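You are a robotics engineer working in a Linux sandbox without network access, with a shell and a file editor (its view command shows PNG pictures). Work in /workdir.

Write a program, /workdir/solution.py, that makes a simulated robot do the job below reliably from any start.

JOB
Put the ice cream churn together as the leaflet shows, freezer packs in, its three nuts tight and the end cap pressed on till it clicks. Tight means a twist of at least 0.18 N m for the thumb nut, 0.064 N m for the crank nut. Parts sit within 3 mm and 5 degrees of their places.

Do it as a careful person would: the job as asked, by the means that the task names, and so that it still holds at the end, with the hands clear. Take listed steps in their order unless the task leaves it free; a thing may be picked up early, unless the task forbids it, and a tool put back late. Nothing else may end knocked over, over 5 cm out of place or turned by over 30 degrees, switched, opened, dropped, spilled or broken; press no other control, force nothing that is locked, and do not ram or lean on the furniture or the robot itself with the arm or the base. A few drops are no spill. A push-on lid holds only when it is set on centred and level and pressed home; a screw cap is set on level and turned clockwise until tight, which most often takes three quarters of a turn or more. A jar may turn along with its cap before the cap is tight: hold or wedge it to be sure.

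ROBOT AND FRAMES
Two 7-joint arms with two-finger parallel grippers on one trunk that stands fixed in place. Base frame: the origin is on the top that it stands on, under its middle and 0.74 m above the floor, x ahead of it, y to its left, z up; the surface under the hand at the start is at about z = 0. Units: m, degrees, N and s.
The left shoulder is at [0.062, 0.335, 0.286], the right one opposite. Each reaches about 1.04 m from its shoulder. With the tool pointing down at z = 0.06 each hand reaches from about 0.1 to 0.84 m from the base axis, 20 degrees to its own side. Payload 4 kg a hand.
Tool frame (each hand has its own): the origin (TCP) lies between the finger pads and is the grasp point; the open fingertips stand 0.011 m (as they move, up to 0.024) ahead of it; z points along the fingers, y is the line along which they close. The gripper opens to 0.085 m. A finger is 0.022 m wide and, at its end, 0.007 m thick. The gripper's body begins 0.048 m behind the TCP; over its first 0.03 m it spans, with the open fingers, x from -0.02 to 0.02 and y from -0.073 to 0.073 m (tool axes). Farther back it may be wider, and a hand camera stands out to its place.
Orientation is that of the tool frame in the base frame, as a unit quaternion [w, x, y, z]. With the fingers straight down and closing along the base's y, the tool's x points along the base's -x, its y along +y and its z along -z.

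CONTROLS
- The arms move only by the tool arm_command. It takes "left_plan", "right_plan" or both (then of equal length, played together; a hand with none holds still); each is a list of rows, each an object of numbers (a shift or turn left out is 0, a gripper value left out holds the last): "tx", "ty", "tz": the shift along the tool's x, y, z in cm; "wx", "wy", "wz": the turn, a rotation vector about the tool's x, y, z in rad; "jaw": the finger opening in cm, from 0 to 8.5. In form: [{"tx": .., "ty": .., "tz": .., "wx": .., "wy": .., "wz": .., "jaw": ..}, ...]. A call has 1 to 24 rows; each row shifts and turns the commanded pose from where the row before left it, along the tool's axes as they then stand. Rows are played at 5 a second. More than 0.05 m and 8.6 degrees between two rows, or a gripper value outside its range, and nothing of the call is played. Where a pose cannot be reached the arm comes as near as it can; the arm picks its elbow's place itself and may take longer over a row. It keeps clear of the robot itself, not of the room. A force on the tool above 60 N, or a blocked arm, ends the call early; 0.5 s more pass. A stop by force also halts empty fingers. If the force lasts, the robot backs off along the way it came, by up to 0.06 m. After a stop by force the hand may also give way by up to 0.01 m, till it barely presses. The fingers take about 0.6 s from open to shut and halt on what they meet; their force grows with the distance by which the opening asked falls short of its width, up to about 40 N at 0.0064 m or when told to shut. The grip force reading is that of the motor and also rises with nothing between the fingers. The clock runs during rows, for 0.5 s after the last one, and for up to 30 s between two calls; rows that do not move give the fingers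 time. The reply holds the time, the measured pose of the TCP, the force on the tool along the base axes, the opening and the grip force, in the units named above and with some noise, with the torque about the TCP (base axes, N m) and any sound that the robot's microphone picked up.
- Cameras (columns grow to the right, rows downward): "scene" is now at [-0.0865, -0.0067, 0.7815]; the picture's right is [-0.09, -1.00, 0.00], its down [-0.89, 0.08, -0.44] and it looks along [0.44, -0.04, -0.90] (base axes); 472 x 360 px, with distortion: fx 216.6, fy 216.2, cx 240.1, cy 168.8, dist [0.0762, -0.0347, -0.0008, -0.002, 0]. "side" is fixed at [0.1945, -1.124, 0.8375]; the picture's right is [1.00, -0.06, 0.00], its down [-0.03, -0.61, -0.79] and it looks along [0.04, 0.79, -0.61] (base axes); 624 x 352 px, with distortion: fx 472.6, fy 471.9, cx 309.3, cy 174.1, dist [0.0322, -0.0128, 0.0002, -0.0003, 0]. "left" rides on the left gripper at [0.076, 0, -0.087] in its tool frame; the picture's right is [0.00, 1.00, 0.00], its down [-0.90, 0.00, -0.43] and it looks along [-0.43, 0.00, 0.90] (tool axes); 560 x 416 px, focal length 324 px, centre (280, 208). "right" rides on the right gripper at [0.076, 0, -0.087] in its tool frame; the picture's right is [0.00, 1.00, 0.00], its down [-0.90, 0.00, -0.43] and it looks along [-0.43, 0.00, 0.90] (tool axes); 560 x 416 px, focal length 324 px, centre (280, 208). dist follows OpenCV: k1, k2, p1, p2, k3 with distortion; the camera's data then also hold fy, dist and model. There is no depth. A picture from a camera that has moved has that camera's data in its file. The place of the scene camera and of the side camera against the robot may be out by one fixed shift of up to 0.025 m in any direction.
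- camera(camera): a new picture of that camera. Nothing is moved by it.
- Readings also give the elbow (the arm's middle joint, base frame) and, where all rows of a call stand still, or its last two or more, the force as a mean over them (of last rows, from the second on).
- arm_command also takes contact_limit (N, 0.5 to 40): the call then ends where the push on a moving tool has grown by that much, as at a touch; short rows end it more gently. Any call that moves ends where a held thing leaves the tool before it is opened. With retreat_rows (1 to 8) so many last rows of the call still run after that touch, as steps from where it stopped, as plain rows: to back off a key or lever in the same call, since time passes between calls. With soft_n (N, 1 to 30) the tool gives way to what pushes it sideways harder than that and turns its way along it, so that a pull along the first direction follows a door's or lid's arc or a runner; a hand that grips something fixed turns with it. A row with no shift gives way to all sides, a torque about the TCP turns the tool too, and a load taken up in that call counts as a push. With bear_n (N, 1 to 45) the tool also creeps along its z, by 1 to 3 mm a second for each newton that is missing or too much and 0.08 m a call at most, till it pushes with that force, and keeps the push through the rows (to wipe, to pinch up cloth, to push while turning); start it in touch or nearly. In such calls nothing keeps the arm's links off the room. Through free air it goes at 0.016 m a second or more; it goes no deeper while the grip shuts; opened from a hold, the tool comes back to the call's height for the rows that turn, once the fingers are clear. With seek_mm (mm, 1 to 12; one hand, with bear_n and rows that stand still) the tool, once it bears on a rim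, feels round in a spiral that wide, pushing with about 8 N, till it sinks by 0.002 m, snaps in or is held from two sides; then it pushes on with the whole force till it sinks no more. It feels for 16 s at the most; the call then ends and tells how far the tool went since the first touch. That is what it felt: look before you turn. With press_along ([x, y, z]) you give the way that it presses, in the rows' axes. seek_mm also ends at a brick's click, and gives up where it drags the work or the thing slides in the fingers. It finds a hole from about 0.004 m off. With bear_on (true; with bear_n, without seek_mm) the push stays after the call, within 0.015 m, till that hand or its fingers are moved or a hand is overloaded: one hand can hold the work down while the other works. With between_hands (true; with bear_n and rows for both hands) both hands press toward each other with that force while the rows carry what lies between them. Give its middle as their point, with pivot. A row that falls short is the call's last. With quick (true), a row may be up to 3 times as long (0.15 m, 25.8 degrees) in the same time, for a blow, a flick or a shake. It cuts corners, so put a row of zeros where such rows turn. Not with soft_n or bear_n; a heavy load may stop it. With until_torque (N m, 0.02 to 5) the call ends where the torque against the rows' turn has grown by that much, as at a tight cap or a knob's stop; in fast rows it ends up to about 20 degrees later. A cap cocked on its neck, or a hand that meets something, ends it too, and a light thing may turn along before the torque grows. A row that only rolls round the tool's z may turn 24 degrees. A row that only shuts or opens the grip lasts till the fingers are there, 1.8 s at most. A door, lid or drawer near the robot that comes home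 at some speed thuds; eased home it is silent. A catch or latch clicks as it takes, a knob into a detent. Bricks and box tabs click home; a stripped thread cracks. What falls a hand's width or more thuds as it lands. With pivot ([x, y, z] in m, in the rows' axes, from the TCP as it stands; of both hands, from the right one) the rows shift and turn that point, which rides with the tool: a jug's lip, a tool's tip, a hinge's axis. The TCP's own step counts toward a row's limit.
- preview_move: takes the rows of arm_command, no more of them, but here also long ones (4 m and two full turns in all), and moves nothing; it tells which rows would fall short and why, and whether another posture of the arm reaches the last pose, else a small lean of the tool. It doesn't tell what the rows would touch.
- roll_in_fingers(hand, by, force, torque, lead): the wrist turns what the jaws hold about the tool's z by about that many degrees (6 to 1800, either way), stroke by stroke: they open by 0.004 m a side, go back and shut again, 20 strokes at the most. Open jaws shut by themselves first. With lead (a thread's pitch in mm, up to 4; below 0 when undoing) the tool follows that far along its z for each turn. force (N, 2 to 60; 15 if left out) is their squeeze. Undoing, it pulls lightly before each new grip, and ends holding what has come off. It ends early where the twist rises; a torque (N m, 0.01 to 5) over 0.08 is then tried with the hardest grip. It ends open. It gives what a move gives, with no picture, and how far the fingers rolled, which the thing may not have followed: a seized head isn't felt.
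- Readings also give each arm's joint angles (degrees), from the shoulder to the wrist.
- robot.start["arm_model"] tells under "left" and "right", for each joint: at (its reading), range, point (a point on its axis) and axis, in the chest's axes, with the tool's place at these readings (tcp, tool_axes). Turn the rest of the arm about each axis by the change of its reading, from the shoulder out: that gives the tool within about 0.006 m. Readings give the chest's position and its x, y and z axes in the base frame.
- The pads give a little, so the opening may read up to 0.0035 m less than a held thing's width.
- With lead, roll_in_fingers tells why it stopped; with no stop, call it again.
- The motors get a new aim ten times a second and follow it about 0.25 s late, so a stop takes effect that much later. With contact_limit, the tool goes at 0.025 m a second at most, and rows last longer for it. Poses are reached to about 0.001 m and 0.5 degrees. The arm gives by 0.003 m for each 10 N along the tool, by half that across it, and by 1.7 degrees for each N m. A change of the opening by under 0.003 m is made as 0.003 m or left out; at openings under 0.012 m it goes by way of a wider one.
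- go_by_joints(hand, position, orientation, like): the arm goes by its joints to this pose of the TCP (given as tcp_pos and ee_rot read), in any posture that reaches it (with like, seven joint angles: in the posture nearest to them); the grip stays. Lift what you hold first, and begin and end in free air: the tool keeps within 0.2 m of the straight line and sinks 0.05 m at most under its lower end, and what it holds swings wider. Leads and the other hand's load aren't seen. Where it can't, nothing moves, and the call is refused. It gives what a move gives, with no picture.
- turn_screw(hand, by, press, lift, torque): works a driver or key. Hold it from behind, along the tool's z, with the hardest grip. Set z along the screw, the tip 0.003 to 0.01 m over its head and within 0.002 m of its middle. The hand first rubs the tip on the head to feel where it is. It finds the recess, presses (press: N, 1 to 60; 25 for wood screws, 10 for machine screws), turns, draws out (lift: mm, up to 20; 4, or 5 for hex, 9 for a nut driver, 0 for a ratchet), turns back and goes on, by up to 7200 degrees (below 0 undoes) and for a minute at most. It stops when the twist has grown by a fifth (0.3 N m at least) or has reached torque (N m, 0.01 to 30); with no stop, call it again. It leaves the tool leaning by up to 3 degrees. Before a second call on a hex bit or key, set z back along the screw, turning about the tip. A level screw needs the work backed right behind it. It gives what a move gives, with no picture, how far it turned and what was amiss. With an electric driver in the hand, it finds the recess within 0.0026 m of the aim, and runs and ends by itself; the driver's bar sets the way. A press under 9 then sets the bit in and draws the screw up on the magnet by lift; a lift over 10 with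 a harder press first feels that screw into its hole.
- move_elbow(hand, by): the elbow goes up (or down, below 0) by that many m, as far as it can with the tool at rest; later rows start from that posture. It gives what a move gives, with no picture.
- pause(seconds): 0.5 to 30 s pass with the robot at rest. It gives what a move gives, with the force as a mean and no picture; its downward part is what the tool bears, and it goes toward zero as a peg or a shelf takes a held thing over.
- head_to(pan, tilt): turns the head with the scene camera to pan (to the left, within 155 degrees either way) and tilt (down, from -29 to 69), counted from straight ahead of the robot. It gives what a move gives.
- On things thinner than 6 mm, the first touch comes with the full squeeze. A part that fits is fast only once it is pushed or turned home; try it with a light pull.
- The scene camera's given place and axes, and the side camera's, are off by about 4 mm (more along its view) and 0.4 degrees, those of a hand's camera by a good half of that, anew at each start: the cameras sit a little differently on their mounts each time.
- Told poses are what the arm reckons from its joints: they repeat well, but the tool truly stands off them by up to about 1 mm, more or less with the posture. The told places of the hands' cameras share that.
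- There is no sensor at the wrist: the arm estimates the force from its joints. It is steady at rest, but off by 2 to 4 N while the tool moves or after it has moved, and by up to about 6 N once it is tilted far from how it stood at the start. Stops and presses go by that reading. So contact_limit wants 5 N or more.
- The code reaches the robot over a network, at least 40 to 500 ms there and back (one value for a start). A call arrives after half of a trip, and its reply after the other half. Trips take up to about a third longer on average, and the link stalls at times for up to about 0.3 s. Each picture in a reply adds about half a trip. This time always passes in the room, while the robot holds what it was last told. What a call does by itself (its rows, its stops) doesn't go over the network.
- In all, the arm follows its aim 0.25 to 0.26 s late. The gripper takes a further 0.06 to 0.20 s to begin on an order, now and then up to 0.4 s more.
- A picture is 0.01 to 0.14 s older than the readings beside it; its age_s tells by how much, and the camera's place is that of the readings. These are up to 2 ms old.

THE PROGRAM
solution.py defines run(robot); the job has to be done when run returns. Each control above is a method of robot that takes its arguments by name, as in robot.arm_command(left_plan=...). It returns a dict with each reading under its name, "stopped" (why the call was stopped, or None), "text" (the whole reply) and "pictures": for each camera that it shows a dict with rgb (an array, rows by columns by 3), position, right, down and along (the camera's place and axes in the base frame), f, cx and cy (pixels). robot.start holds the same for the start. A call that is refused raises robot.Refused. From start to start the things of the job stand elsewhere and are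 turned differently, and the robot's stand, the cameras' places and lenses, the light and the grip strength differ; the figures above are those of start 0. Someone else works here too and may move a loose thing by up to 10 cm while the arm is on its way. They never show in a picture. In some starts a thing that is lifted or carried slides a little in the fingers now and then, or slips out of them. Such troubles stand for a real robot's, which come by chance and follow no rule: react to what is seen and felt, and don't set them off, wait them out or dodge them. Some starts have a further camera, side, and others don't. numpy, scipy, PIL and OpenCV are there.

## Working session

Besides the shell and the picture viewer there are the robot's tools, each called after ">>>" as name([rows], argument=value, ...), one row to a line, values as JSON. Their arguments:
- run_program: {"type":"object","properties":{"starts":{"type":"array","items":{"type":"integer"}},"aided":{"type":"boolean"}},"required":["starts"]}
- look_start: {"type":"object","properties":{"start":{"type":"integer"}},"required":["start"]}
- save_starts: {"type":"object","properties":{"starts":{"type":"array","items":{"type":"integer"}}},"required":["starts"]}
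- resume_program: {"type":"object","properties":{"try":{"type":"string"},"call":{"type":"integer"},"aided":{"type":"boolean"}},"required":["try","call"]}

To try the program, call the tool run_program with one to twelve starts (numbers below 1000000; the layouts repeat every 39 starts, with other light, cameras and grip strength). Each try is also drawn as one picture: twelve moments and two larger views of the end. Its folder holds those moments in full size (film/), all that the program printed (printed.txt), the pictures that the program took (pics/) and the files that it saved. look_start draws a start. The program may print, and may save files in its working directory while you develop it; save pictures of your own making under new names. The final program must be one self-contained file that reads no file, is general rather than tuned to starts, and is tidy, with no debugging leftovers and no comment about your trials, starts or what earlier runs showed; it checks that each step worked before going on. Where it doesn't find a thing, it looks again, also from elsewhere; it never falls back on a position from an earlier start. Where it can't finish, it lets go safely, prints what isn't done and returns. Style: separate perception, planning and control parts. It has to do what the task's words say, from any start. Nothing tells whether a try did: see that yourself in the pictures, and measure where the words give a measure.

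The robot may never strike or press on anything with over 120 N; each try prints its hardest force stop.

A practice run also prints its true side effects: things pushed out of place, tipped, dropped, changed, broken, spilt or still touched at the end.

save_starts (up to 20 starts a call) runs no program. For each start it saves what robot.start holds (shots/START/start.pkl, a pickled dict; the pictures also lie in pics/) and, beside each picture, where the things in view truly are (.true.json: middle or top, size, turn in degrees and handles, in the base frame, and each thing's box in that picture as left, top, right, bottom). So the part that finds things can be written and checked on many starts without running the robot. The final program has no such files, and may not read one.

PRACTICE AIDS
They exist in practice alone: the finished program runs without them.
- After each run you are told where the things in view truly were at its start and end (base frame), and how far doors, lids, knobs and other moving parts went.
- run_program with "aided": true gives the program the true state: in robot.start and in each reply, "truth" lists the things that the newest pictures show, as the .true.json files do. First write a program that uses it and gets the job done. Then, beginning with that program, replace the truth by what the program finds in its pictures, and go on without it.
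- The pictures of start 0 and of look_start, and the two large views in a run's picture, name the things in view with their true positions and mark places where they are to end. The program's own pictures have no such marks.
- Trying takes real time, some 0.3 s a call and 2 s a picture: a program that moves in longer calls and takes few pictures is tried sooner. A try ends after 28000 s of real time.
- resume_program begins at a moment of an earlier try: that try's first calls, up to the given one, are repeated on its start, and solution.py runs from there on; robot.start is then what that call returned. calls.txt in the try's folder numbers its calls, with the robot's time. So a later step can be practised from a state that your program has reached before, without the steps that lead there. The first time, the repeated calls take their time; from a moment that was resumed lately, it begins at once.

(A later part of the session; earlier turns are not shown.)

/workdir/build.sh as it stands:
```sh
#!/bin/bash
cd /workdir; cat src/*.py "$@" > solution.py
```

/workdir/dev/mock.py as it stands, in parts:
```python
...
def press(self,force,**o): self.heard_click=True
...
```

```bash
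cd /workdir/dev; export OMP_NUM_THREADS=1 OPENBLAS_NUM_THREADS=1; cat mock.py; timeout 500 python mock.py 4 2>&1 | tail -20
```

```text
# kinematic mock with perfect perception: mock.py [-v] [-pSLIP] [-sSEED] [-kNAME] starts
from lib import *
import types,traceback,os
K={k.name:k for k in SEARCH_ORDER}; SC=pickle.load(open('/workdir/tmp/scenes.pkl','rb'))
OPT={a[1]:a[2:] for a in sys.argv[1:] if a[0]=='-'}; V='v' in OPT; PS=float(OPT.get('p',0)); SEED=int(OPT.get('s',0))
W=None
def say(*a):
    W.log.append(' '.join(map(str,a)))
    if V: print('   ',*a)
def f3(p): return str(np.round(np.array(p)*1000).astype(int))
class World:
    class Refused(Exception): pass
    def __init__(s,n):
        s.n=n; s.start=SC[n]['start']; s.read={k:v for k,v in s.start.items() if k not in('pictures','arm_model')}; s.read['stopped']=None; s.read['text']=''
        s.things=[Thing(K[k],p.copy()) for k,p,_ in SC[n]['things']]; s.held={}; s.rng=np.random.default_rng(n+1000*SEED); s.log=[]; s.slip=None; s.hits={}; s.calls=0; s.free=None; s.drops=[]; s.dropped=None
    def arm(s,side): return s.job.arms[side=='right']
    def pose(s,side):
        w,x,y,z=s.read[side+'_ee_rot']; return make_pose(Rotation.from_quat([x,y,z,w]).as_matrix(),s.read[side+'_tcp_pos'])
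    def put(s,side,tool,q):
        x,y,z,w=Rotation.from_matrix(tool[:3,:3]).as_quat(); s.read=dict(s.read); s.read.update({side+'_ee_rot':[w,x,y,z],side+'_tcp_pos':tool[:3,3].copy(),side+'_joint angles':q})
        if side in s.held: t,ih=s.held[side]; t.pose=tool@ih
    def audit(s,side,tools,what):
        held=s.held.get(side,(None,))[0]; op=s.read[side+'_width']
        for t in s.things:
            if t is held or t is s.free: continue
            near=[T for T in tools if np.linalg.norm(T[:3,3]-t.middle)<0.3+t.kind.shape.radius]
            if not near: continue
            pts=apply(t.pose,t.kind.shape.coarse); pts=pts[pts[:,2]>0.009]
            d=min(hand_solid(round(op/MM)).distance(T,pts) for T in near)
            if held and what=='swing': d=min(d,min(part_solid(held.kind).distance(T@s.held[side][1],pts) for T in near))
            if d<-0.0025: say('HIT',what,side,t.kind.name,round(d*1000)); s.hits[t.kind.name]=d
    def drop(s,side):
        t,_=s.held.pop(side); sc=s.job.scene; rests=list(t.kind.rests)
        if t.kind is PACK: rests=rests[:3]
        if t.kind in(PADDLE,LID): rests=rests[:1]
        for k in range(300):
            rest=rests[s.rng.integers(len(rests))]; c=t.middle*[1,1,0]+np.r_[s.rng.normal(0,0.03+k/3000,2),0]
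            pose=shift(*c)@turn('z',s.rng.uniform(0,360))@shift(*-apply(rest,t.kind.shape.middle))@rest
            pose=sc.settle(t.kind.shape,set_on(t.kind.shape,pose,0.008)); 
            pts=np.concatenate([apply(o.pose,o.kind.shape.coarse) for o in s.things if o is not t]+MAST+[a.hulls()[0] for a in s.job.arms]+[scattered(c) for c in sc.clutter]); pts=pts[pts[:,2]>0.009]
            inside=any(part_solid(o.kind).distance(o.pose,apply(pose,t.kind.shape.coarse))<0 for o in s.things if o is not t and o.kind not in BOARDS) or any(Solid([c]).distance(np.eye(4),apply(pose,t.kind.shape.coarse))<0 for c in sc.clutter+MAST[:1]+[a.hulls()[0] for a in s.job.arms])
            if not inside and sc.on_table(c,0.03) and part_solid(t.kind).distance(pose,pts)>0.001 and hand_solid(round(s.read[side+'_width']/MM)).distance(s.pose(side),apply(pose,t.kind.shape.coarse))>0: break
        t.pose=pose; s.slip=None; s.dropped=t; s.read[side+'_width']=0.0; say('DROP',t.kind.name,f3(t.middle),round(tilt_of(pose))); s.drops.append(round(tilt_of(pose)))
        return dict(s.read,stopped='the held thing left the tool')
    def jaw(s,side,w):
        s.read=dict(s.read); T=s.pose(side); op=s.read[side+'_width']
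        if w>op: s.held.pop(side,None)
        elif side not in s.held:
            for t in s.things:
                if not t.kind.loose or gap(t.pose,T)>0.3 or (t.kind is CRANK and t in s.built): continue
                p=apply(inverse(T)@t.pose,t.kind.shape.fine); tip=fingertip(op)
                p=p[(abs(p[:,0])<0.011)&(abs(p[:,1])<op/2)&(p[:,2]<tip)&(p[:,2]>tip-0.038)]
                if len(p) and 2*abs(p[:,1]).max()>w:
                    if s.pick is None or gap(s.pick.part,t.pose)>0.002: say('HIT jaw closes on',t.kind.name); s.hits['jaw']=1
                    else:
                        w=(s.pick.hold.width-0.4)*MM
                        if s.pick.hold is not None and t not in s.built: s.held[side]=(t,inverse(T)@t.pose); s.slip=side if s.rng.random()<PS*(len(s.drops)<1) else None
                        break
        else: w=op
        s.read[side+'_width']=w
    def arm_command(s,left_plan=None,right_plan=None,**o):
        side='left' if left_plan else 'right'; kin=s.arm(side).kinematics; s.calls+=1; tools=[]; stopped=None
        for row in left_plan or right_plan:
            if 'jaw' in row: s.jaw(side,row['jaw']/100)
            step=np.array([row.get(k,0) for k in('tx','ty','tz','wx','wy','wz')])/[100,100,100,1,1,1]
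            if not step.any(): tools.append(s.pose(side)); continue
            T=s.pose(side)@nudge(step); q=kin.solve(T,np.array(s.read[side+'_joint angles']))
            if q is None: q=kin.solve(T)
            if q is None: say('ROW OUT OF RANGE',f3(T[:3,3])); q=s.read[side+'_joint angles']; s.hits['range']=1
            s.put(side,T,q); tools.append(T)
            if s.slip==side and side in s.held and T[2,3]>0.07 and s.rng.random()<0.5: return s.drop(side)
        if not s.inserting: s.audit(side,tools[::2]+tools[-1:],'row')
        return dict(s.read)
    def go_by_joints(s,hand,like,**o):
        kin=s.arm(hand).kinematics; s.calls+=1
        s.audit(hand,[kin.forward(q)[2] for q in joint_path(np.array(s.read[hand+'_joint angles']),np.array(like))[::2]],'swing')
        if s.slip==hand and hand in s.held: return s.drop(hand)
        s.put(hand,kin.forward(np.array(like))[2],np.array(like)); return dict(s.read)
def wrapm(cls,name):
    def deco(f):
        old=getattr(cls,name); setattr(cls,name,lambda self,*a,**k:f(old,self,*a,**k))
    return deco
def sees(v,p):
    l=apply(inverse(v.camera),p); return l[2]>0.05 and abs(l[0]/l[2])<0.8 and abs(l[1]/l[2])<0.6
def unknown(scene,kind): return [t for t in W.things if t.kind is kind and all(gap(t.pose,o.pose)>0.002 for o in scene.all_of(kind))]
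Worker.look=lambda self,arm:types.SimpleNamespace(tool=arm.pose,camera=arm.pose@arm.camera.mount,opening=arm.opening)
Worker.check_load=lambda self,arm,view:None
def find(self,kind,views,near=None,reach=0.13):
    c=[t for t in unknown(self,kind) if any(sees(v,t.middle) for v in views) and (near is None or np.linalg.norm((t.middle-near)[:2])<reach)]
    return Thing(kind,c[0].pose.copy(),0.8) if c else None
Scene.find=find
def update(self,thing,views,reach=0.13):
    if not sees(views[0],thing.middle): say('NOT IN VIEW',thing.kind.name); W.hits['view']=1
    t=min((t for t in W.things if t.kind is thing.kind),key=lambda t:gap(t.pose,thing.pose))
    if gap(t.pose,thing.pose)>reach: return False
    thing.pose=t.pose.copy(); return True
Scene.update=update
Job.refit=lambda self,arm,view,thing,spread,pose=None:types.SimpleNamespace(pose=thing.pose if pose is None else pose,support=0.8,count=100)
def lower(self,arm,seat):
    W.inserting=True; W.slip=None; arm.glide(self.over_seat(arm,seat,0)); W.inserting=False; return True
Job.lower=lower
def screw(self,arm,seat,nut): arm.set_jaw(0.034)
Job.screw=screw
def press(self,force,**o): self.heard_click=True
Arm.press=press
@wrapm(Worker,'close_on')
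def _(old,self,pick):
    W.pick=pick; W.free=min(W.things,key=lambda t:gap(t.pose,pick.part))
    try: old(self,pick)
    finally: W.pick=W.free=None
@wrapm(Worker,'let_go')
def _(old,self,arm,pose):
    t=W.held[arm.side][0]; old(self,arm,pose); t.pose=pose.copy()
@wrapm(Planner,'transfer')
def _(old,self,things,seat):
    t0=time.process_time(); t=old(self,things,seat); dt=time.process_time()-t0; W.slow=max(W.slow,dt)
    say('plan',*([t.pick.arm.side,f3(t.thing.middle),'tilt',round(tilt_of(t.thing.pose)),'pitch',t.pick.pitch,'hold',t.thing.kind.holds.index(t.pick.hold),f'cost {t.cost:.1f}','final' if t.goals.final else f'to {f3(t.goal[:3,3])} tilt {tilt_of(t.goal):.0f}'] if t else ['NONE']),f'{dt:.1f}s'); return t
@wrapm(Worker,'put_down')
def _(old,self,arm,goal): W.relays+=1; old(self,arm,goal)
_i=Exception.__init__
def _t(self,*a): _i(self,*a); say('TROUBLE',*a)
Trouble.__init__=_t
def make(n):
    global W
    W=World(n); W.pick=None; W.inserting=False; W.built=[]; W.slow=0; W.relays=0; job=W.job=Job(W)
    job.scene.things+=[Thing(t.kind,t.pose.copy(),0.8) for t in W.things]; job.scene.clutter,job.scene.table=SC[n]['clutter'],SC[n]['table']; job.churn=job.scene.all_of(TUB)
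    for a in job.arms: W.put(a.side,a.parking,a.parking_joints); a.camera.tint=0
    for a in job.arms: a.readings=dict(W.read)
    return job
def force(job,seat):
    seat=replace(seat,parent=job.built(seat.carrier)); W.held.clear()
    loose=[t for t in W.things if t.kind is seat.kind and t not in W.built]; t=W.dropped if W.dropped in loose else max(loose,key=lambda t:tilt_of(t.pose))
    t.pose=seat.place(np.eye(4)); th=Thing(t.kind,t.pose.copy()); job.churn.append(th)
    job.scene.things[:]=job.churn+[Thing(o.kind,o.pose.copy()) for o in W.things if all(gap(o.pose,c.pose)>1e-6 or o.kind is not c.kind for c in job.churn)]
    for a in job.arms: a.load=a.lost=None; W.put(a.side,a.parking,a.parking_joints)
    for a in job.arms: a.readings=dict(W.read)
def trial(n):
    job=make(n); t0=time.process_time(); bad=0
    for i,seat in enumerate(SEATS):
        W.log=[]; W.hits={}; W.drops=[]; W.dropped=None; W.slow=0; W.relays=0; fail=None; c0=W.calls
        if V: print('==',seat.kind.name)
        if 'k' in OPT and seat.kind.name.replace(' ','') not in OPT['k'].split(','): force(job,seat)
        else:
            try: job.persist(partial(job.install_next,len(job.churn)+1),int(OPT.get('t',4)))
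            except (Trouble,Failure) as e: fail=str(e)
            except Exception: fail=traceback.format_exc()
            tr=[l for l in W.log if l.startswith('TROUBLE') and 'slipped' not in l]
            if fail or W.hits or W.slow>15 or W.relays>2 or tr:
                print(n,seat.kind.name,'FAIL '+fail if fail else 'ok',[l for l in W.log if l.startswith('DROP')],list(dict.fromkeys(l for l in W.log if l.startswith(('HIT','ROW','NOT'))))[:3],list(dict.fromkeys(l[8:] for l in tr if l[8:]!=fail))[:2],f'relays {W.relays} slow {W.slow:.0f}',flush=True)
                pickle.dump(dict(n=n,step=i,things=[(t.kind.name,t.pose) for t in job.scene.things],churn=[job.scene.things.index(t) for t in job.churn],read=W.read,log=W.log,load=[a.load and (a.load.thing.kind.name,a.load.thing.kind.holds.index(a.load.hold),a.load.in_hand) for a in job.arms]),open(f'/workdir/tmp/mock/{SEED}_{n}_{i}.pkl','wb'))
            if fail: force(job,seat); bad+=1
        W.built=[t for t in W.things if any(t.kind is c.kind and gap(t.pose,c.pose)<0.012 for c in job.churn)]
        for t in W.built: t.pose=min(job.churn,key=lambda c:gap(t.pose,c.pose)+(c.kind is not t.kind)).pose.copy()
    try: job.withdraw()
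    except Trouble as e: print(n,'withdraw',e)
    return bad,time.process_time()-t0
def case(name):
    d=pickle.load(open(f'/workdir/tmp/mock/{name}.pkl','rb')); job=make(d['n'])
    job.scene.things[:]=[Thing(K[k],p) for k,p in d['things']]; job.churn=[job.scene.things[i] for i in d['churn']]; W.things=[Thing(t.kind,t.pose.copy()) for t in job.scene.things]; W.read=d['read']
    W.built=[W.things[i] for i in d['churn']]
    for a,l in zip(job.arms,d['load']):
        a.readings=dict(W.read)
        if l: a.load=Load(Thing(K[l[0]],a.pose@l[2]),K[l[0]].holds[l[1]],l[2]); t=Thing(K[l[0]],a.part); W.things.append(t); W.held[a.side]=(t,l[2])
    job.log=d['log']; job.step=d['step']; return job
if __name__=='__main__':
    os.makedirs('/workdir/tmp/mock',exist_ok=True); R=[trial(n) for n in [int(a) for a in sys.argv[1:] if a[0]!='-']]
    print('fails',sum(r[0] for r in R),'of',len(R),'runs; cpu',[round(r[1]) for r in R])
    return action()
  File "/workdir/src/80_job.py", line 354, in install_next
    self.install(self.prepared(SEATS[len(self.churn) - 1]))
    ~~~~~~~~~~~~^^^^^^^^^^^^^^^^^^^^^^^^^^^^^^^^^^^^^^^^^^^
  File "/workdir/src/80_job.py", line 324, in install
    self.confirm(arm, seat, thing)
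    ~~~~~~~~~~~~^^^^^^^^^^^^^^^^^^
  File "/workdir/src/80_job.py", line 328, in confirm
    fit = self.measure(arm, seat, thing, 3 * MM)
  File "/workdir/src/80_job.py", line 181, in measure
    absent = seat.fastened and colour_share(thing.kind, fit.pose, view) < 0.15
                               ~~~~~~~~~~~~^^^^^^^^^^^^^^^^^^^^^^^^^^^^
  File "/workdir/src/40_find.py", line 154, in colour_share
    inside = silhouette(view, hulls_of(kind.patch, pose))
  File "/workdir/src/40_find.py", line 70, in silhouette
    ahead = [hull for hull in hulls if view.local(hull)[:, 2].max() > 0.02]
                                       ^^^^^^^^^^
AttributeError: 'types.SimpleNamespace' object has no attribute 'local'
 [] [] [] relays 2 slow 5
fails 4 of 1 runs; cpu [69]
```

```bash
cd /workdir/dev; export OMP_NUM_THREADS=1 OPENBLAS_NUM_THREADS=1; head -20 lib.py; python - <<'E'
s=open('mock.py').read()
s=s.replace("def press(self,force,**o): self.heard_click=True","def press(self,force,rows=None,**o): self.heard_click=True\nimport lib; lib.colour_share=lambda *a:1")
open('mock.py','w').write(s)
E
timeout 500 python mock.py 4 2>&1 | tail -8; cd ..; ./build.sh dev/trace.py; python -c "import ast;ast.parse(open('solution.py').read())"; rm -rf tmp/src_027; cp -r src tmp/src_027; df -h /workdir | tail -1; du -sh runs
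```

```text
import glob,pickle,sys,time,json
import numpy as np, cv2
def loadsrc(g,upto='99'):
    for f in sorted(glob.glob('/workdir/src/*.py')):
        if f.split('/')[-1][:2]<=upto: exec(compile(open(f).read(),f,'exec'),g)
loadsrc(globals())
from PIL import Image
np.set_printoptions(precision=4,suppress=True,linewidth=170)
TOLD={'left':make_pose((turn('z',90)@turn('x',-25.46))[:3,:3],[0.0748,0.0012,-0.0870]),'right':make_pose((turn('z',90)@turn('x',-25.48))[:3,:3],[0.0767,0.00095,-0.0861])}
def rawview(d,h,width=0.0853,mount=None):
    R=np.array([d['right'],d['down'],d['along']]).T; u,s,vt=np.linalg.svd(R)
    cam=make_pose(u@vt,d['position']); tool=cam@inverse(TOLD[h])
    v=View(np.ascontiguousarray(d['rgb']),cam if mount is None else tool@mount,d['f'],(d['cx']-0.5,d['cy']-0.5),tool,width); v.hand=h
    return v
def loadview(f,h=None,width=None,mounts=None):
    d=pickle.load(open(f,'rb')); h=h or d['hand']
    if width is None: width=d['width'] if 'width' in d else d['state'].get(h+'_width',0.0853)
    return rawview(d,h,width,mounts and mounts[h])
def overlay(view,items,scale=4,pad=12,box=None,grip=True,size=None):
    pts=[]
fails 0 of 1 runs; cpu [72]
/dev/vda        252G   11G   71G  14% /
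9.0G	runs
```

>>> run_program(starts=[143,145,147,148,149,155,117,121,122,127,128,134])

```text
start 143: the program ran to its end; ended at 1710 s after 625 calls; force stops 0; side effects: none; picture: runs/027_start143/film.png
truly, at the start (base frame, m): churn tub middle [0.28, -0.14, 0.084], turned -172.0 degrees; cream can middle [0.428, 0.211, 0.067], turned 80.0 degrees; dasher shaft middle [0.448, 0.036, 0.101], turned -91.0 degrees; paddle middle [0.213, -0.4, 0.022], turned 34.0 degrees; paddle middle [0.34, -0.41, 0.022], turned -45.0 degrees; paddle middle [0.504, -0.421, 0.02], turned 54.0 degrees; can lid middle [0.268, 0.148, 0.019], turned -91.0 degrees; freezer pack middle [0.206, 0.039, 0.063], turned -91.0 degrees; freezer pack middle [0.556, 0.112, 0.027], turned 167.0 degrees; freezer pack middle [0.389, 0.116, 0.063], turned -157.0 degrees; freezer pack middle [0.386, 0.037, 0.063], turned -91.0 degrees; bridge middle [0.34, -0.315, 0.022], turned 0.0 degrees; bushing middle [0.225, -0.485, 0.017], turned -90.0 degrees; crank middle [0.319, -0.497, 0.04], turned 0.0 degrees; crank grip middle [0.451, -0.515, 0.031], turned -15.0 degrees; thumb nut middle [0.076, 0.169, 0.007], turned -25.0 degrees
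truly, at the end (base frame, m): churn tub middle [0.281, -0.14, 0.084], turned -171.0 degrees; cream can middle [0.28, -0.141, 0.071], turned 89.0 degrees; dasher shaft middle [0.28, -0.14, 0.107], turned -114.0 degrees; paddle middle [0.28, -0.14, 0.105], turned 62.0 degrees; paddle middle [0.28, -0.141, 0.077], turned -26.0 degrees; paddle middle [0.28, -0.141, 0.049], turned 65.0 degrees; can lid middle [0.28, -0.14, 0.135], turned -111.0 degrees; freezer pack middle [0.331, -0.177, 0.067], turned -126.0 degrees; freezer pack middle [0.231, -0.104, 0.067], turned -127.0 degrees; freezer pack middle [0.243, -0.19, 0.067], turned 144.0 degrees; freezer pack middle [0.318, -0.09, 0.067], turned -36.0 degrees; bridge middle [0.28, -0.14, 0.153], turned 9.0 degrees; bushing middle [0.28, -0.14, 0.158], turned -27.0 degrees; crank middle [0.294, -0.108, 0.198], turned 66.0 degrees; crank grip middle [0.307, -0.077, 0.197], turned 74.0 degrees; thumb nut middle [0.383, -0.125, 0.164], turned -98.0 degrees
3 troubles

start 145: the program ran to its end; ended at 1810 s after 562 calls; force stops 0; side effects: none; picture: runs/027_start145/film.png
truly, at the start (base frame, m): churn tub middle [0.292, -0.043, 0.084], turned -92.0 degrees; cream can middle [0.486, 0.272, 0.067], turned -120.0 degrees; dasher shaft middle [0.462, 0.15, 0.101], turned -90.0 degrees; paddle middle [0.228, -0.314, 0.022], turned -48.0 degrees; paddle middle [0.328, -0.32, 0.022], turned -48.0 degrees; paddle middle [0.433, -0.427, 0.022], turned -88.0 degrees; can lid middle [0.24, 0.238, 0.019], turned -90.0 degrees; freezer pack middle [0.22, 0.15, 0.063], turned -90.0 degrees; freezer pack middle [0.28, 0.15, 0.063], turned -90.0 degrees; freezer pack middle [0.421, 0.044,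 0.011], turned 132.0 degrees; freezer pack middle [0.344, 0.342, 0.063], turned 179.0 degrees; bridge middle [0.334, -0.225, 0.022], turned -3.0 degrees; bushing middle [0.416, -0.352, 0.017], turned -32.0 degrees; crank middle [0.302, -0.406, 0.04], turned -3.0 degrees; crank grip middle [0.358, -0.474, 0.031], turned 49.0 degrees; thumb nut middle [0.086, 0.223, 0.007], turned 144.0 degrees
truly, at the end (base frame, m): churn tub middle [0.292, -0.044, 0.084], turned -93.0 degrees; cream can middle [0.292, -0.043, 0.071], turned -169.0 degrees; dasher shaft middle [0.292, -0.044, 0.107], turned -153.0 degrees; paddle middle [0.292, -0.043, 0.049], turned -58.0 degrees; paddle middle [0.292, -0.044, 0.105], turned 30.0 degrees; paddle middle [0.292, -0.043, 0.077], turned 30.0 degrees; can lid middle [0.293, -0.043, 0.135], turned -109.0 degrees; freezer pack middle [0.251, 0.001, 0.067], turned -138.0 degrees; freezer pack middle [0.246, -0.086, 0.067], turned 132.0 degrees; freezer pack middle [0.338, -0.002, 0.067], turned -48.0 degrees; freezer pack middle [0.333, -0.09, 0.067], turned 43.0 degrees; bridge middle [0.292, -0.043, 0.153], turned -93.0 degrees; bushing middle [0.292, -0.044, 0.158], turned 28.0 degrees; crank middle [0.308, -0.075, 0.198], turned -63.0 degrees; crank grip middle [0.324, -0.105, 0.197], turned 126.0 degrees; thumb nut middle [0.297, 0.06, 0.164], turned 87.0 degrees
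2 troubles

start 147: the program ran to its end; ended at 1828 s after 595 calls; force stops 0; side effects: none; picture: runs/027_start147/film.png
truly, at the start (base frame, m): churn tub middle [0.275, -0.045, 0.084], turned -91.0 degrees; cream can middle [0.476, 0.348, 0.067], turned -150.0 degrees; dasher shaft middle [0.462, 0.15, 0.101], turned -90.0 degrees; paddle middle [0.185, -0.328, 0.021], turned 58.0 degrees; paddle middle [0.373, -0.303, 0.022], turned 111.0 degrees; paddle middle [0.481, -0.364, 0.022], turned 103.0 degrees; can lid middle [0.28, 0.26, 0.019], turned -90.0 degrees; freezer pack middle [0.117, 0.104, 0.011], turned 104.0 degrees; freezer pack middle [0.28, 0.15, 0.063], turned -90.0 degrees; freezer pack middle [0.451, 0.066, 0.055], turned -66.0 degrees; freezer pack middle [0.361, 0.246, 0.063], turned 111.0 degrees; bridge middle [0.34, -0.215, 0.022], turned 0.0 degrees; bushing middle [0.237, -0.445, 0.017], turned -84.0 degrees; crank middle [0.319, -0.397, 0.04], turned 0.0 degrees; crank grip middle [0.53, -0.443, 0.011], turned -95.0 degrees; thumb nut middle [0.18, 0.339, 0.009], turned -10.0 degrees
truly, at the end (base frame, m): churn tub middle [0.275, -0.045, 0.084], turned -91.0 degrees; cream can middle [0.274, -0.045, 0.071], turned 147.0 degrees; dasher shaft middle [0.274, -0.045, 0.107], turned -163.0 degrees; paddle middle [0.274, -0.045, 0.105], turned 19.0 degrees; paddle middle [0.274, -0.045, 0.077], turned -165.0 degrees; paddle middle [0.274, -0.045, 0.049], turned -160.0 degrees; can lid middle [0.274, -0.045, 0.135], turned -106.0 degrees; freezer pack middle [0.319, -0.001, 0.067], turned -46.0 degrees; freezer pack middle [0.232, -0.001, 0.067], turned -135.0 degrees; freezer pack middle [0.229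, -0.088, 0.067], turned -46.0 degrees; freezer pack middle [0.318, -0.09, 0.067], turned 44.0 degrees; bridge middle [0.275, -0.045, 0.153], turned -91.0 degrees; bushing middle [0.275, -0.045, 0.158], turned -150.0 degrees; crank middle [0.308, -0.035, 0.198], turned 17.0 degrees; crank grip middle [0.341, -0.025, 0.197], turned 71.0 degrees; thumb nut middle [0.273, -0.149, 0.164], turned -136.0 degrees
1 troubles

start 148: the program ran to its end; ended at 1616 s after 550 calls; force stops 0; side effects: none; picture: runs/027_start148/film.png
truly, at the start (base frame, m): churn tub middle [0.331, -0.039, 0.084], turned -90.0 degrees; cream can middle [0.466, 0.35, 0.067], turned 102.0 degrees; dasher shaft middle [0.462, 0.15, 0.101], turned -90.0 degrees; paddle middle [0.182, -0.317, 0.021], turned 119.0 degrees; paddle middle [0.34, -0.31, 0.022], turned -45.0 degrees; paddle middle [0.486, -0.321, 0.022], turned 115.0 degrees; can lid middle [0.057, 0.181, 0.011], turned 113.0 degrees; freezer pack middle [0.22, 0.15, 0.063], turned -90.0 degrees; freezer pack middle [0.332, 0.203, 0.063], turned 12.0 degrees; freezer pack middle [0.45, 0.046, 0.011], turned 141.0 degrees; freezer pack middle [0.447, 0.245, 0.063], turned -56.0 degrees; bridge middle [0.34, -0.215, 0.022], turned 0.0 degrees; crank middle [0.36, -0.405, 0.04], turned 11.0 degrees; crank grip middle [0.304, -0.458, 0.031], turned 6.0 degrees; thumb nut middle [0.225, 0.35, 0.015], turned -90.0 degrees; thumb nut middle [0.285, 0.35, 0.015], turned -90.0 degrees
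truly, at the end (base frame, m): churn tub middle [0.331, -0.039, 0.084], turned -90.0 degrees; cream can middle [0.331, -0.038, 0.071], turned 43.0 degrees; dasher shaft middle [0.331, -0.038, 0.107], turned -71.0 degrees; paddle middle [0.331, -0.038, 0.105], turned 104.0 degrees; paddle middle [0.331, -0.038, 0.077], turned 14.0 degrees; paddle middle [0.331, -0.038, 0.049], turned -164.0 degrees; can lid middle [0.331, -0.039, 0.135], turned 86.0 degrees; freezer pack middle [0.376, -0.082, 0.067], turned -135.0 degrees; freezer pack middle [0.374, 0.006, 0.067], turned -45.0 degrees; freezer pack middle [0.287, -0.082, 0.067], turned -45.0 degrees; freezer pack middle [0.286, 0.005, 0.067], turned -134.0 degrees; bridge middle [0.331, -0.04, 0.153], turned -90.0 degrees; bushing middle [0.331, -0.039, 0.158], turned -178.0 degrees; crank middle [0.342, -0.071, 0.198], turned -71.0 degrees; crank grip middle [0.354, -0.103, 0.197], turned 80.0 degrees; thumb nut middle [0.331, -0.143, 0.164], turned -145.0 degrees
0 troubles

start 149: the program ran to its end; ended at 1681 s after 567 calls; force stops 0; side effects: none; picture: runs/027_start149/film.png
truly, at the start (base frame, m): churn tub middle [0.294, -0.132, 0.084], turned -92.0 degrees; cream can middle [0.384, 0.25, 0.067], turned -85.0 degrees; dasher shaft middle [0.462, 0.05, 0.101], turned -90.0 degrees; paddle middle [0.199, -0.415, 0.022], turned 153.0 degrees; paddle middle [0.34, -0.41, 0.022], turned -45.0 degrees; paddle middle [0.476, -0.424, 0.022], turned -38.0 degrees; can lid middle [0.109, 0.189, 0.011], turned 73.0 degrees; freezer pack middle [0.126, 0.092, 0.011], turned 58.0 degrees; freezer pack middle [0.339, 0.127, 0.063], turned 91.0 degrees; freezer pack middle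 [0.34, 0.05, 0.063], turned -90.0 degrees; freezer pack middle [0.42, -0.053, 0.011], turned 130.0 degrees; bridge middle [0.34, -0.315, 0.022], turned 0.0 degrees; bushing middle [0.46, -0.53, 0.017], turned -143.0 degrees; crank middle [0.319, -0.497, 0.04], turned 0.0 degrees; crank grip middle [0.355, -0.543, 0.031], turned -44.0 degrees; thumb nut middle [0.225, 0.25, 0.015], turned -90.0 degrees
truly, at the end (base frame, m): churn tub middle [0.294, -0.132, 0.084], turned -91.0 degrees; cream can middle [0.294, -0.133, 0.071], turned -88.0 degrees; dasher shaft middle [0.294, -0.132, 0.107], turned -104.0 degrees; paddle middle [0.294, -0.132, 0.105], turned -108.0 degrees; paddle middle [0.294, -0.133, 0.077], turned -19.0 degrees; paddle middle [0.294, -0.133, 0.049], turned -18.0 degrees; can lid middle [0.293, -0.132, 0.135], turned 27.0 degrees; freezer pack middle [0.249, -0.175, 0.067], turned -47.0 degrees; freezer pack middle [0.339, -0.09, 0.067], turned 134.0 degrees; freezer pack middle [0.337, -0.176, 0.067], turned -136.0 degrees; freezer pack middle [0.251, -0.088, 0.067], turned -136.0 degrees; bridge middle [0.294, -0.133, 0.153], turned 89.0 degrees; bushing middle [0.294, -0.132, 0.158], turned -61.0 degrees; crank middle [0.302, -0.099, 0.198], turned 76.0 degrees; crank grip middle [0.31, -0.065, 0.197], turned 39.0 degrees; thumb nut middle [0.296, -0.028, 0.164], turned -130.0 degrees
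3 troubles

start 155: the program ran to its end; ended at 1874 s after 615 calls; force stops 0; side effects: none; picture: runs/027_start155/film.png
truly, at the start (base frame, m): churn tub middle [0.271, -0.042, 0.084], turned -84.0 degrees; cream can middle [0.391, 0.317, 0.067], turned 171.0 degrees; dasher shaft middle [0.461, 0.152, 0.101], turned -88.0 degrees; paddle middle [0.222, -0.32, 0.022], turned 165.0 degrees; paddle middle [0.34, -0.31, 0.022], turned -45.0 degrees; paddle middle [0.511, -0.339, 0.019], turned 134.0 degrees; can lid middle [0.179, 0.24, 0.018], turned -163.0 degrees; freezer pack middle [0.219, 0.145, 0.063], turned -88.0 degrees; freezer pack middle [0.279, 0.147, 0.063], turned -88.0 degrees; freezer pack middle [0.448, 0.024, 0.027], turned 95.0 degrees; freezer pack middle [0.449, 0.217, 0.063], turned 50.0 degrees; bridge middle [0.34, -0.215, 0.022], turned 0.0 degrees; bushing middle [0.404, -0.474, 0.012], turned -132.0 degrees; crank middle [0.319, -0.397, 0.04], turned 0.0 degrees; crank grip middle [0.531, -0.47, 0.011], turned 98.0 degrees; thumb nut middle [0.19, 0.342, 0.015], turned 20.0 degrees
truly, at the end (base frame, m): churn tub middle [0.271, -0.043, 0.084], turned -85.0 degrees; cream can middle [0.27, -0.043, 0.071], turned 114.0 degrees; dasher shaft middle [0.271, -0.043, 0.107], turned -164.0 degrees; paddle middle [0.27, -0.043, 0.049], turned -160.0 degrees; paddle middle [0.271, -0.043, 0.105], turned -70.0 degrees; paddle middle [0.271, -0.043, 0.077], turned -160.0 degrees; can lid middle [0.271, -0.043, 0.135], turned -131.0 degrees; freezer pack middle [0.232, -0.092, 0.067], turned -40.0 degrees; freezer pack middle [0.223, -0.004, 0.067], turned -130.0 degrees; freezer pack middle [0.31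, 0.004, 0.067], turned 140.0 degrees; freezer pack middle [0.319, -0.082, 0.067], turned 49.0 degrees; bridge middle [0.271, -0.042, 0.153], turned 95.0 degrees; bushing middle [0.272, -0.042, 0.158], turned 96.0 degrees; crank middle [0.305, -0.033, 0.198], turned 16.0 degrees; crank grip middle [0.338, -0.023, 0.197], turned -103.0 degrees; thumb nut middle [0.261, 0.06, 0.164], turned -9.0 degrees
6 troubles

start 117: the program ran to its end; ended at 844 s after 360 calls; force stops 0; side effects: ch nut0 is still touched; picture: runs/027_start117/film.png
truly, at the start (base frame, m): churn tub middle [0.268, -0.034, 0.084], turned 13.0 degrees; cream can middle [0.406, 0.334, 0.067], turned -37.0 degrees; dasher shaft middle [0.462, 0.15, 0.101], turned -90.0 degrees; paddle middle [0.25, -0.304, 0.022], turned -46.0 degrees; paddle middle [0.35, -0.306, 0.022], turned -46.0 degrees; paddle middle [0.479, -0.32, 0.022], turned 144.0 degrees; can lid middle [0.096, 0.175, 0.011], turned -76.0 degrees; freezer pack middle [0.22, 0.15, 0.063], turned -90.0 degrees; freezer pack middle [0.393, 0.223, 0.063], turned 39.0 degrees; freezer pack middle [0.314, 0.192, 0.063], turned -105.0 degrees; freezer pack middle [0.482, 0.071, 0.055], turned 110.0 degrees; bridge middle [0.353, -0.211, 0.022], turned -1.0 degrees; bushing middle [0.233, -0.378, 0.017], turned -91.0 degrees; crank middle [0.327, -0.393, 0.04], turned -1.0 degrees; crank grip middle [0.435, -0.425, 0.031], turned 34.0 degrees; thumb nut middle [0.183, 0.318, 0.011], turned 58.0 degrees
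truly, at the end (base frame, m): churn tub middle [0.268, -0.035, 0.084], turned 13.0 degrees; cream can middle [0.268, -0.034, 0.071], turned -100.0 degrees; dasher shaft middle [0.268, -0.034, 0.107], turned -154.0 degrees; paddle middle [0.268, -0.034, 0.049], turned -64.0 degrees; paddle middle [0.268, -0.034, 0.105], turned 27.0 degrees; paddle middle [0.268, -0.034, 0.077], turned -154.0 degrees; can lid middle [0.268, -0.033, 0.135], turned -109.0 degrees; freezer pack middle [0.234, -0.087, 0.067], turned -33.0 degrees; freezer pack middle [0.215, -0.002, 0.067], turned 58.0 degrees; freezer pack middle [0.3, 0.017, 0.067], turned -32.0 degrees; freezer pack middle [0.319, -0.068, 0.067], turned 57.0 degrees; bridge middle [0.267, -0.035, 0.153], turned 13.0 degrees; bushing middle [0.233, -0.378, 0.017], turned -91.0 degrees; crank middle [0.327, -0.393, 0.04], turned -1.0 degrees; crank grip middle [0.435, -0.425, 0.031], turned 34.0 degrees; thumb nut middle [0.183, 0.318, 0.171], turned 53.0 degrees
Stopped, because the right arm finds no way. Not fitted: thumb nut, bushing, crank, crank grip, crank nut, end cap.
The hands are not clear, because the right arm finds no way.
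11 troubles

start 121: the program ran to its end; ended at 1641 s after 568 calls; force stops 0; side effects: none; picture: runs/027_start121/film.png
truly, at the start (base frame, m): churn tub middle [0.288, -0.046, 0.084], turned -94.0 degrees; cream can middle [0.403, 0.312, 0.067], turned -80.0 degrees; dasher shaft middle [0.452, 0.138, 0.101], turned -90.0 degrees; paddle middle [0.207, -0.317, 0.022], turned -71.0 degrees; paddle middle [0.335, -0.328, 0.022], turned -43.0 degrees; paddle middle [0.435, -0.325, 0.022], turned -43.0 degrees; can lid middle [0.058, 0.17, 0.011], turned -119.0 degrees; freezer pack middle [0.21, 0.137, 0.063], turned -90.0 degrees; freezer pack middle [0.27, 0.137, 0.063], turned -90.0 degrees; freezer pack middle [0.309, 0.224, 0.063], turned 110.0 degrees; freezer pack middle [0.458, 0.023, 0.011], turned -124.0 degrees; bridge middle [0.332, -0.233, 0.022], turned 2.0 degrees; bushing middle [0.222, -0.407, 0.017], turned -88.0 degrees; crank middle [0.379, -0.44, 0.04], turned 82.0 degrees; crank grip middle [0.431, -0.434, 0.031], turned -47.0 degrees; thumb nut middle [0.214, 0.337, 0.015], turned -90.0 degrees
truly, at the end (base frame, m): churn tub middle [0.288, -0.047, 0.084], turned -94.0 degrees; cream can middle [0.287, -0.046, 0.071], turned -127.0 degrees; dasher shaft middle [0.288, -0.046, 0.107], turned -148.0 degrees; paddle middle [0.288, -0.046, 0.049], turned -58.0 degrees; paddle middle [0.288, -0.046, 0.105], turned 33.0 degrees; paddle middle [0.288, -0.046, 0.077], turned 32.0 degrees; can lid middle [0.288, -0.046, 0.135], turned -133.0 degrees; freezer pack middle [0.241, -0.086, 0.067], turned -49.0 degrees; freezer pack middle [0.247, 0.0, 0.067], turned -139.0 degrees; freezer pack middle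 [0.328, -0.093, 0.067], turned 41.0 degrees; freezer pack middle [0.334, -0.006, 0.067], turned 131.0 degrees; bridge middle [0.288, -0.045, 0.153], turned 86.0 degrees; bushing middle [0.288, -0.046, 0.158], turned -64.0 degrees; crank middle [0.307, -0.075, 0.198], turned -58.0 degrees; crank grip middle [0.325, -0.104, 0.197], turned 160.0 degrees; thumb nut middle [0.296, 0.057, 0.164], turned -59.0 degrees
2 troubles

start 122: the program ran to its end; ended at 428 s after 220 calls; force stops 0; side effects: none; picture: runs/027_start122/film.png
truly, at the start (base frame, m): churn tub middle [0.28, 0.158, 0.084], turned -93.0 degrees; cream can middle [0.452, 0.465, 0.067], turned 164.0 degrees; dasher shaft middle [0.462, 0.35, 0.101], turned -90.0 degrees; paddle middle [0.181, -0.16, 0.021], turned -106.0 degrees; paddle middle [0.315, -0.101, 0.022], turned -135.0 degrees; paddle middle [0.487, -0.132, 0.022], turned -118.0 degrees; can lid middle [0.06, 0.506, 0.011], turned -99.0 degrees; freezer pack middle [0.147, 0.279, 0.011], turned -19.0 degrees; freezer pack middle [0.482, 0.275, 0.055], turned -87.0 degrees; freezer pack middle [0.34, 0.35, 0.063], turned -90.0 degrees; freezer pack middle [0.409, 0.27, 0.055], turned -97.0 degrees; bridge middle [0.34, -0.015, 0.022], turned 0.0 degrees; bushing middle [0.361, -0.288, 0.012], turned -125.0 degrees; crank middle [0.319, -0.197, 0.04], turned 0.0 degrees; crank grip middle [0.44, -0.225, 0.031], turned 149.0 degrees; thumb nut middle [0.225, 0.55, 0.015], turned -90.0 degrees
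truly, at the end (base frame, m): churn tub middle [0.28, 0.158, 0.084], turned -93.0 degrees; cream can middle [0.28, 0.159, 0.071], turned 71.0 degrees; dasher shaft middle [0.28, 0.159, 0.107], turned -154.0 degrees; paddle middle [0.279, 0.159, 0.105], turned -64.0 degrees; paddle middle [0.28, 0.159, 0.049], turned -155.0 degrees; paddle middle [0.28, 0.159, 0.077], turned -154.0 degrees; can lid middle [0.281, 0.159, 0.135], turned -148.0 degrees; freezer pack middle [0.147, 0.279, 0.011], turned -19.0 degrees; freezer pack middle [0.233, 0.118, 0.067], turned -49.0 degrees; freezer pack middle [0.321, 0.113, 0.067], turned -138.0 degrees; freezer pack middle [0.238, 0.205, 0.067], turned -138.0 degrees; bridge middle [0.34, -0.015, 0.022], turned 0.0 degrees; bushing middle [0.361, -0.288, 0.012], turned -125.0 degrees; crank middle [0.319, -0.197, 0.04], turned 0.0 degrees; crank grip middle [0.44, -0.225, 0.031], turned 149.0 degrees; thumb nut middle [0.225, 0.55, 0.015], turned -90.0 degrees
Stopped, because the freezer pack cannot be gripped where it lies. Not fitted: freezer pack, bridge, thumb nut, thumb nut, bushing, crank, crank grip, crank nut, end cap.
8 troubles

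start 127: the program ran to its end; ended at 1403 s after 741 calls; force stops 0; side effects: none; picture: runs/027_start127/film.png
truly, at the start (base frame, m): churn tub middle [0.27, -0.136, 0.084], turned -87.0 degrees; cream can middle [0.461, 0.235, 0.067], turned -4.0 degrees; dasher shaft middle [0.462, 0.05, 0.101], turned -90.0 degrees; paddle middle [0.194, -0.419, 0.021], turned -154.0 degrees; paddle middle [0.35, -0.417, 0.022], turned -44.0 degrees; paddle middle [0.47, -0.463, 0.022], turned -29.0 degrees; can lid middle [0.048, 0.126, 0.011], turned -75.0 degrees; freezer pack middle [0.22, 0.05, 0.063], turned -90.0 degrees; freezer pack middle [0.387, 0.115, 0.063], turned -39.0 degrees; freezer pack middle [0.463, -0.072, 0.027], turned 101.0 degrees; freezer pack middle [0.323, 0.169, 0.063], turned 108.0 degrees; bridge middle [0.348, -0.322, 0.022], turned 1.0 degrees; bushing middle [0.421, -0.547, 0.017], turned 76.0 degrees; crank middle [0.374, -0.546, 0.04], turned 98.0 degrees; crank grip middle [0.318, -0.53, 0.031], turned 106.0 degrees; thumb nut middle [0.225, 0.25, 0.015], turned -90.0 degrees
truly, at the end (base frame, m): churn tub middle [0.27, -0.136, 0.084], turned -87.0 degrees; cream can middle [0.27, -0.136, 0.071], turned 45.0 degrees; dasher shaft middle [0.27, -0.137, 0.107], turned -118.0 degrees; paddle middle [0.27, -0.137, 0.105], turned -28.0 degrees; paddle middle [0.27, -0.137, 0.077], turned 64.0 degrees; paddle middle [0.27, -0.137, 0.049], turned 63.0 degrees; can lid middle [0.27, -0.136, 0.135], turned -80.0 degrees; freezer pack middle [0.312, -0.09, 0.067], turned -42.0 degrees; freezer pack middle [0.316, -0.179, 0.067], turned -132.0 degrees; freezer pack middle [0.228, -0.182, 0.067], turned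 138.0 degrees; freezer pack middle [0.223, -0.095, 0.067], turned 49.0 degrees; bridge middle [0.349, -0.306, 0.03], turned 0.0 degrees; bushing middle [0.421, -0.547, 0.017], turned 76.0 degrees; crank middle [0.374, -0.546, 0.04], turned 98.0 degrees; crank grip middle [0.318, -0.53, 0.031], turned 106.0 degrees; thumb nut middle [0.225, 0.25, 0.015], turned -90.0 degrees
Stopped, because the bridge is nowhere to be seen. Not fitted: bridge, thumb nut, thumb nut, bushing, crank, crank grip, crank nut, end cap.
9 troubles

start 128: the program ran to its end; ended at 1560 s after 545 calls; force stops 0; side effects: none; picture: runs/027_start128/film.png
truly, at the start (base frame, m): churn tub middle [0.329, 0.15, 0.084], turned -177.0 degrees; cream can middle [0.457, 0.555, 0.067], turned 94.0 degrees; dasher shaft middle [0.462, 0.35, 0.101], turned -90.0 degrees; paddle middle [0.24, -0.11, 0.022], turned -45.0 degrees; paddle middle [0.34, -0.11, 0.022], turned -45.0 degrees; paddle middle [0.469, -0.117, 0.022], turned -162.0 degrees; can lid middle [0.3, 0.461, 0.019], turned 93.0 degrees; freezer pack middle [0.22, 0.35, 0.063], turned -90.0 degrees; freezer pack middle [0.274, 0.269, 0.049], turned -176.0 degrees; freezer pack middle [0.34, 0.35, 0.063], turned -90.0 degrees; freezer pack middle [0.391, 0.446, 0.063], turned 42.0 degrees; bridge middle [0.34, -0.015, 0.022], turned 0.0 degrees; bushing middle [0.177, -0.209, 0.012], turned 143.0 degrees; crank middle [0.187, -0.274, 0.032], turned -2.0 degrees; crank grip middle [0.305, -0.263, 0.031], turned 88.0 degrees; thumb nut middle [0.028, 0.467, 0.007], turned 22.0 degrees
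truly, at the end (base frame, m): churn tub middle [0.33, 0.15, 0.084], turned -177.0 degrees; cream can middle [0.329, 0.151, 0.071], turned 22.0 degrees; dasher shaft middle [0.33, 0.151, 0.107], turned -157.0 degrees; paddle middle [0.33, 0.151, 0.105], turned 24.0 degrees; paddle middle [0.33, 0.151, 0.077], turned 24.0 degrees; paddle middle [0.33, 0.151, 0.049], turned -156.0 degrees; can lid middle [0.33, 0.151, 0.135], turned 37.0 degrees; freezer pack middle [0.288, 0.104, 0.067], turned 138.0 degrees; freezer pack middle [0.375, 0.109, 0.067], turned -132.0 degrees; freezer pack middle [0.372, 0.196, 0.067], turned -42.0 degrees; freezer pack middle [0.284, 0.192, 0.067], turned -132.0 degrees; bridge middle [0.33, 0.151, 0.153], turned -177.0 degrees; bushing middle [0.33, 0.15, 0.158], turned 154.0 degrees; crank middle [0.344, 0.119, 0.198], turned -67.0 degrees; crank grip middle [0.357, 0.087, 0.197], turned 118.0 degrees; thumb nut middle [0.226, 0.145, 0.164], turned -67.0 degrees
2 troubles

start 134: the program ran to its end; ended at 1687 s after 595 calls; force stops 0; side effects: none; picture: runs/027_start134/film.png
truly, at the start (base frame, m): churn tub middle [0.242, 0.064, 0.084], turned 171.0 degrees; cream can middle [0.376, 0.402, 0.067], turned -159.0 degrees; dasher shaft middle [0.449, 0.25, 0.101], turned -90.0 degrees; paddle middle [0.179, -0.273, 0.02], turned 5.0 degrees; paddle middle [0.34, -0.21, 0.022], turned -45.0 degrees; paddle middle [0.44, -0.21, 0.022], turned -45.0 degrees; can lid middle [0.252, 0.369, 0.019], turned -7.0 degrees; freezer pack middle [0.207, 0.25, 0.063], turned -90.0 degrees; freezer pack middle [0.267, 0.25, 0.063], turned -90.0 degrees; freezer pack middle [0.327, 0.25, 0.063], turned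 -90.0 degrees; freezer pack middle [0.453, 0.127, 0.011], turned -173.0 degrees; bridge middle [0.34, -0.115, 0.022], turned 0.0 degrees; bushing middle [0.346, -0.355, 0.017], turned -100.0 degrees; crank middle [0.319, -0.297, 0.04], turned 0.0 degrees; crank grip middle [0.438, -0.316, 0.031], turned -151.0 degrees; thumb nut middle [0.212, 0.45, 0.015], turned -90.0 degrees
truly, at the end (base frame, m): churn tub middle [0.242, 0.063, 0.084], turned 171.0 degrees; cream can middle [0.241, 0.063, 0.071], turned 132.0 degrees; dasher shaft middle [0.241, 0.064, 0.107], turned -139.0 degrees; paddle middle [0.241, 0.064, 0.105], turned -51.0 degrees; paddle middle [0.241, 0.063, 0.049], turned -51.0 degrees; paddle middle [0.241, 0.063, 0.077], turned -51.0 degrees; can lid middle [0.241, 0.064, 0.135], turned -30.0 degrees; freezer pack middle [0.278, 0.013, 0.067], turned -144.0 degrees; freezer pack middle [0.193, 0.026, 0.067], turned -54.0 degrees; freezer pack middle [0.292, 0.1, 0.067], turned -53.0 degrees; freezer pack middle [0.205, 0.113, 0.067], turned -144.0 degrees; bridge middle [0.241, 0.063, 0.153], turned -9.0 degrees; bushing middle [0.242, 0.064, 0.158], turned -37.0 degrees; crank middle [0.267, 0.087, 0.198], turned 41.0 degrees; crank grip middle [0.293, 0.11, 0.197], turned -98.0 degrees; thumb nut middle [0.345, 0.048, 0.164], turned -177.0 degrees
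3 troubles
```

```bash
cd /workdir; for r in runs/027_*; do echo "-- $r"; awk '/^== step/{st=$3" "$4} /TROUBLE|REFUSED|preview/{print st": "substr($0,1,230)}' $r/log.txt; done
```

```text
-- runs/027_start117
13 thumb:   TROUBLE 320 v58 the right arm finds no way
13 thumb:   TROUBLE 324 v58 the right arm finds no way
13 thumb:   TROUBLE 328 v58 the right arm finds no way
13 thumb:   TROUBLE 332 v58 the right arm finds no way
13 thumb:   TROUBLE 336 v58 the right arm finds no way
13 thumb:   TROUBLE 340 v58 the right arm finds no way
13 thumb:   TROUBLE 344 v58 the right arm finds no way
13 thumb:   TROUBLE 348 v58 the right arm finds no way
13 thumb:   TROUBLE 352 v58 the right arm finds no way
13 thumb:   TROUBLE 356 v58 the right arm finds no way
13 thumb:   TROUBLE 360 v58 the right arm finds no way
-- runs/027_start121
10 freezer:   REFUSED go_by_joints it found no way there; nothing moved
10 freezer:   TROUBLE 232 v42 the left arm refused a move: it found no way there; nothing moved
10 freezer:   preview every row is in reach
18 end:   REFUSED go_by_joints it found no way there; nothing moved
18 end:   TROUBLE 534 v91 the right arm refused a move: it found no way there; nothing moved
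18 end:   preview every row is in reach
18 end:   preview every row is in reach
-- runs/027_start122
10 freezer:   TROUBLE 218 v42 the freezer pack cannot be gripped where it lies
10 freezer:   TROUBLE 218 v42 the freezer pack cannot be gripped where it lies
10 freezer:   TROUBLE 218 v42 the freezer pack cannot be gripped where it lies
10 freezer:   TROUBLE 218 v42 the freezer pack cannot be gripped where it lies
10 freezer:   TROUBLE 218 v42 the freezer pack cannot be gripped where it lies
10 freezer:   TROUBLE 218 v42 the freezer pack cannot be gripped where it lies
10 freezer:   TROUBLE 218 v42 the freezer pack cannot be gripped where it lies
10 freezer:   TROUBLE 218 v42 the freezer pack cannot be gripped where it lies
-- runs/027_start127
10 freezer:   TROUBLE 245 v44 the freezer pack slipped out of the fingers
11 bridge:   TROUBLE 285 v52 the bridge slipped out of the fingers
11 bridge:   TROUBLE 355 v83 the bridge is nowhere to be seen
11 bridge:   TROUBLE 419 v111 the bridge is nowhere to be seen
11 bridge:   TROUBLE 483 v139 the bridge is nowhere to be seen
11 bridge:   TROUBLE 547 v167 the bridge is nowhere to be seen
11 bridge:   TROUBLE 611 v195 the bridge is nowhere to be seen
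11 bridge:   TROUBLE 675 v223 the bridge is nowhere to be seen
11 bridge:   TROUBLE 739 v251 the bridge is nowhere to be seen
-- runs/027_start128
12 thumb:   TROUBLE 278 v50 the left hand missed its grip
12 thumb:   TROUBLE 283 v52 the thumb nut is not where it was
-- runs/027_start134
10 freezer:   REFUSED go_by_joints it found no way there; nothing moved
10 freezer:   TROUBLE 233 v43 the right arm refused a move: it found no way there; nothing moved
10 freezer:   preview every row is in reach
10 freezer:   preview every row is in reach
12 thumb:   TROUBLE 296 v51 the left hand missed its grip
18 end:   REFUSED go_by_joints it found no way there; nothing moved
18 end:   TROUBLE 561 v98 the right arm refused a move: it found no way there; nothing moved
18 end:   preview every row is in reach
18 end:   preview every row is in reach
-- runs/027_start143
8 freezer:   TROUBLE 176 v36 the freezer pack is not where it was
10 freezer:   REFUSED go_by_joints it found no way there; nothing moved
10 freezer:   TROUBLE 300 v76 the right arm refused a move: it found no way there; nothing moved
10 freezer:   preview every row is in reach
10 freezer:   preview every row is in reach
10 freezer:   REFUSED go_by_joints it found no way there; nothing moved
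10 freezer:   TROUBLE 328 v79 the left arm refused a move: it found no way there; nothing moved
10 freezer:   preview every row is in reach
-- runs/027_start145
12 thumb:   TROUBLE 302 v52 the right arm finds no way
12 thumb:   TROUBLE 303 v52 the thumb nut slipped out of the fingers
-- runs/027_start147
6 lid:   TROUBLE 138 v28 the right hand missed its grip
-- runs/027_start148
-- runs/027_start149
5 paddle:   TROUBLE 119 v26 the left hand missed its grip
9 freezer:   REFUSED go_by_joints it found no way there; nothing moved
9 freezer:   TROUBLE 237 v44 the left arm refused a move: it found no way there; nothing moved
9 freezer:   preview every row is in reach
9 freezer:   preview every row is in reach
10 freezer:   REFUSED go_by_joints it found no way there; nothing moved
10 freezer:   TROUBLE 301 v52 the left arm refused a move: it found no way there; nothing moved
10 freezer:   preview every row is in reach
10 freezer:   preview every row is in reach
-- runs/027_start155
5 paddle:   TROUBLE 126 v27 the right hand missed its grip
5 paddle:   TROUBLE 131 v29 the paddle is not where it was
10 freezer:   TROUBLE 263 v51 the freezer pack slipped out of the fingers
10 freezer:   REFUSED go_by_joints it found no way there; nothing moved
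10 freezer:   TROUBLE 286 v57 the right arm refused a move: it found no way there; nothing moved
10 freezer:   preview every row is in reach
10 freezer:   preview every row is in reach
16 crank:   TROUBLE 509 v94 the crank grip slipped out of the fingers
16 crank:   REFUSED go_by_joints it found no way there; nothing moved
16 crank:   TROUBLE 532 v100 the right arm refused a move: it found no way there; nothing moved
16 crank:   preview every row is in reach
16 crank:   preview every row is in reach
```

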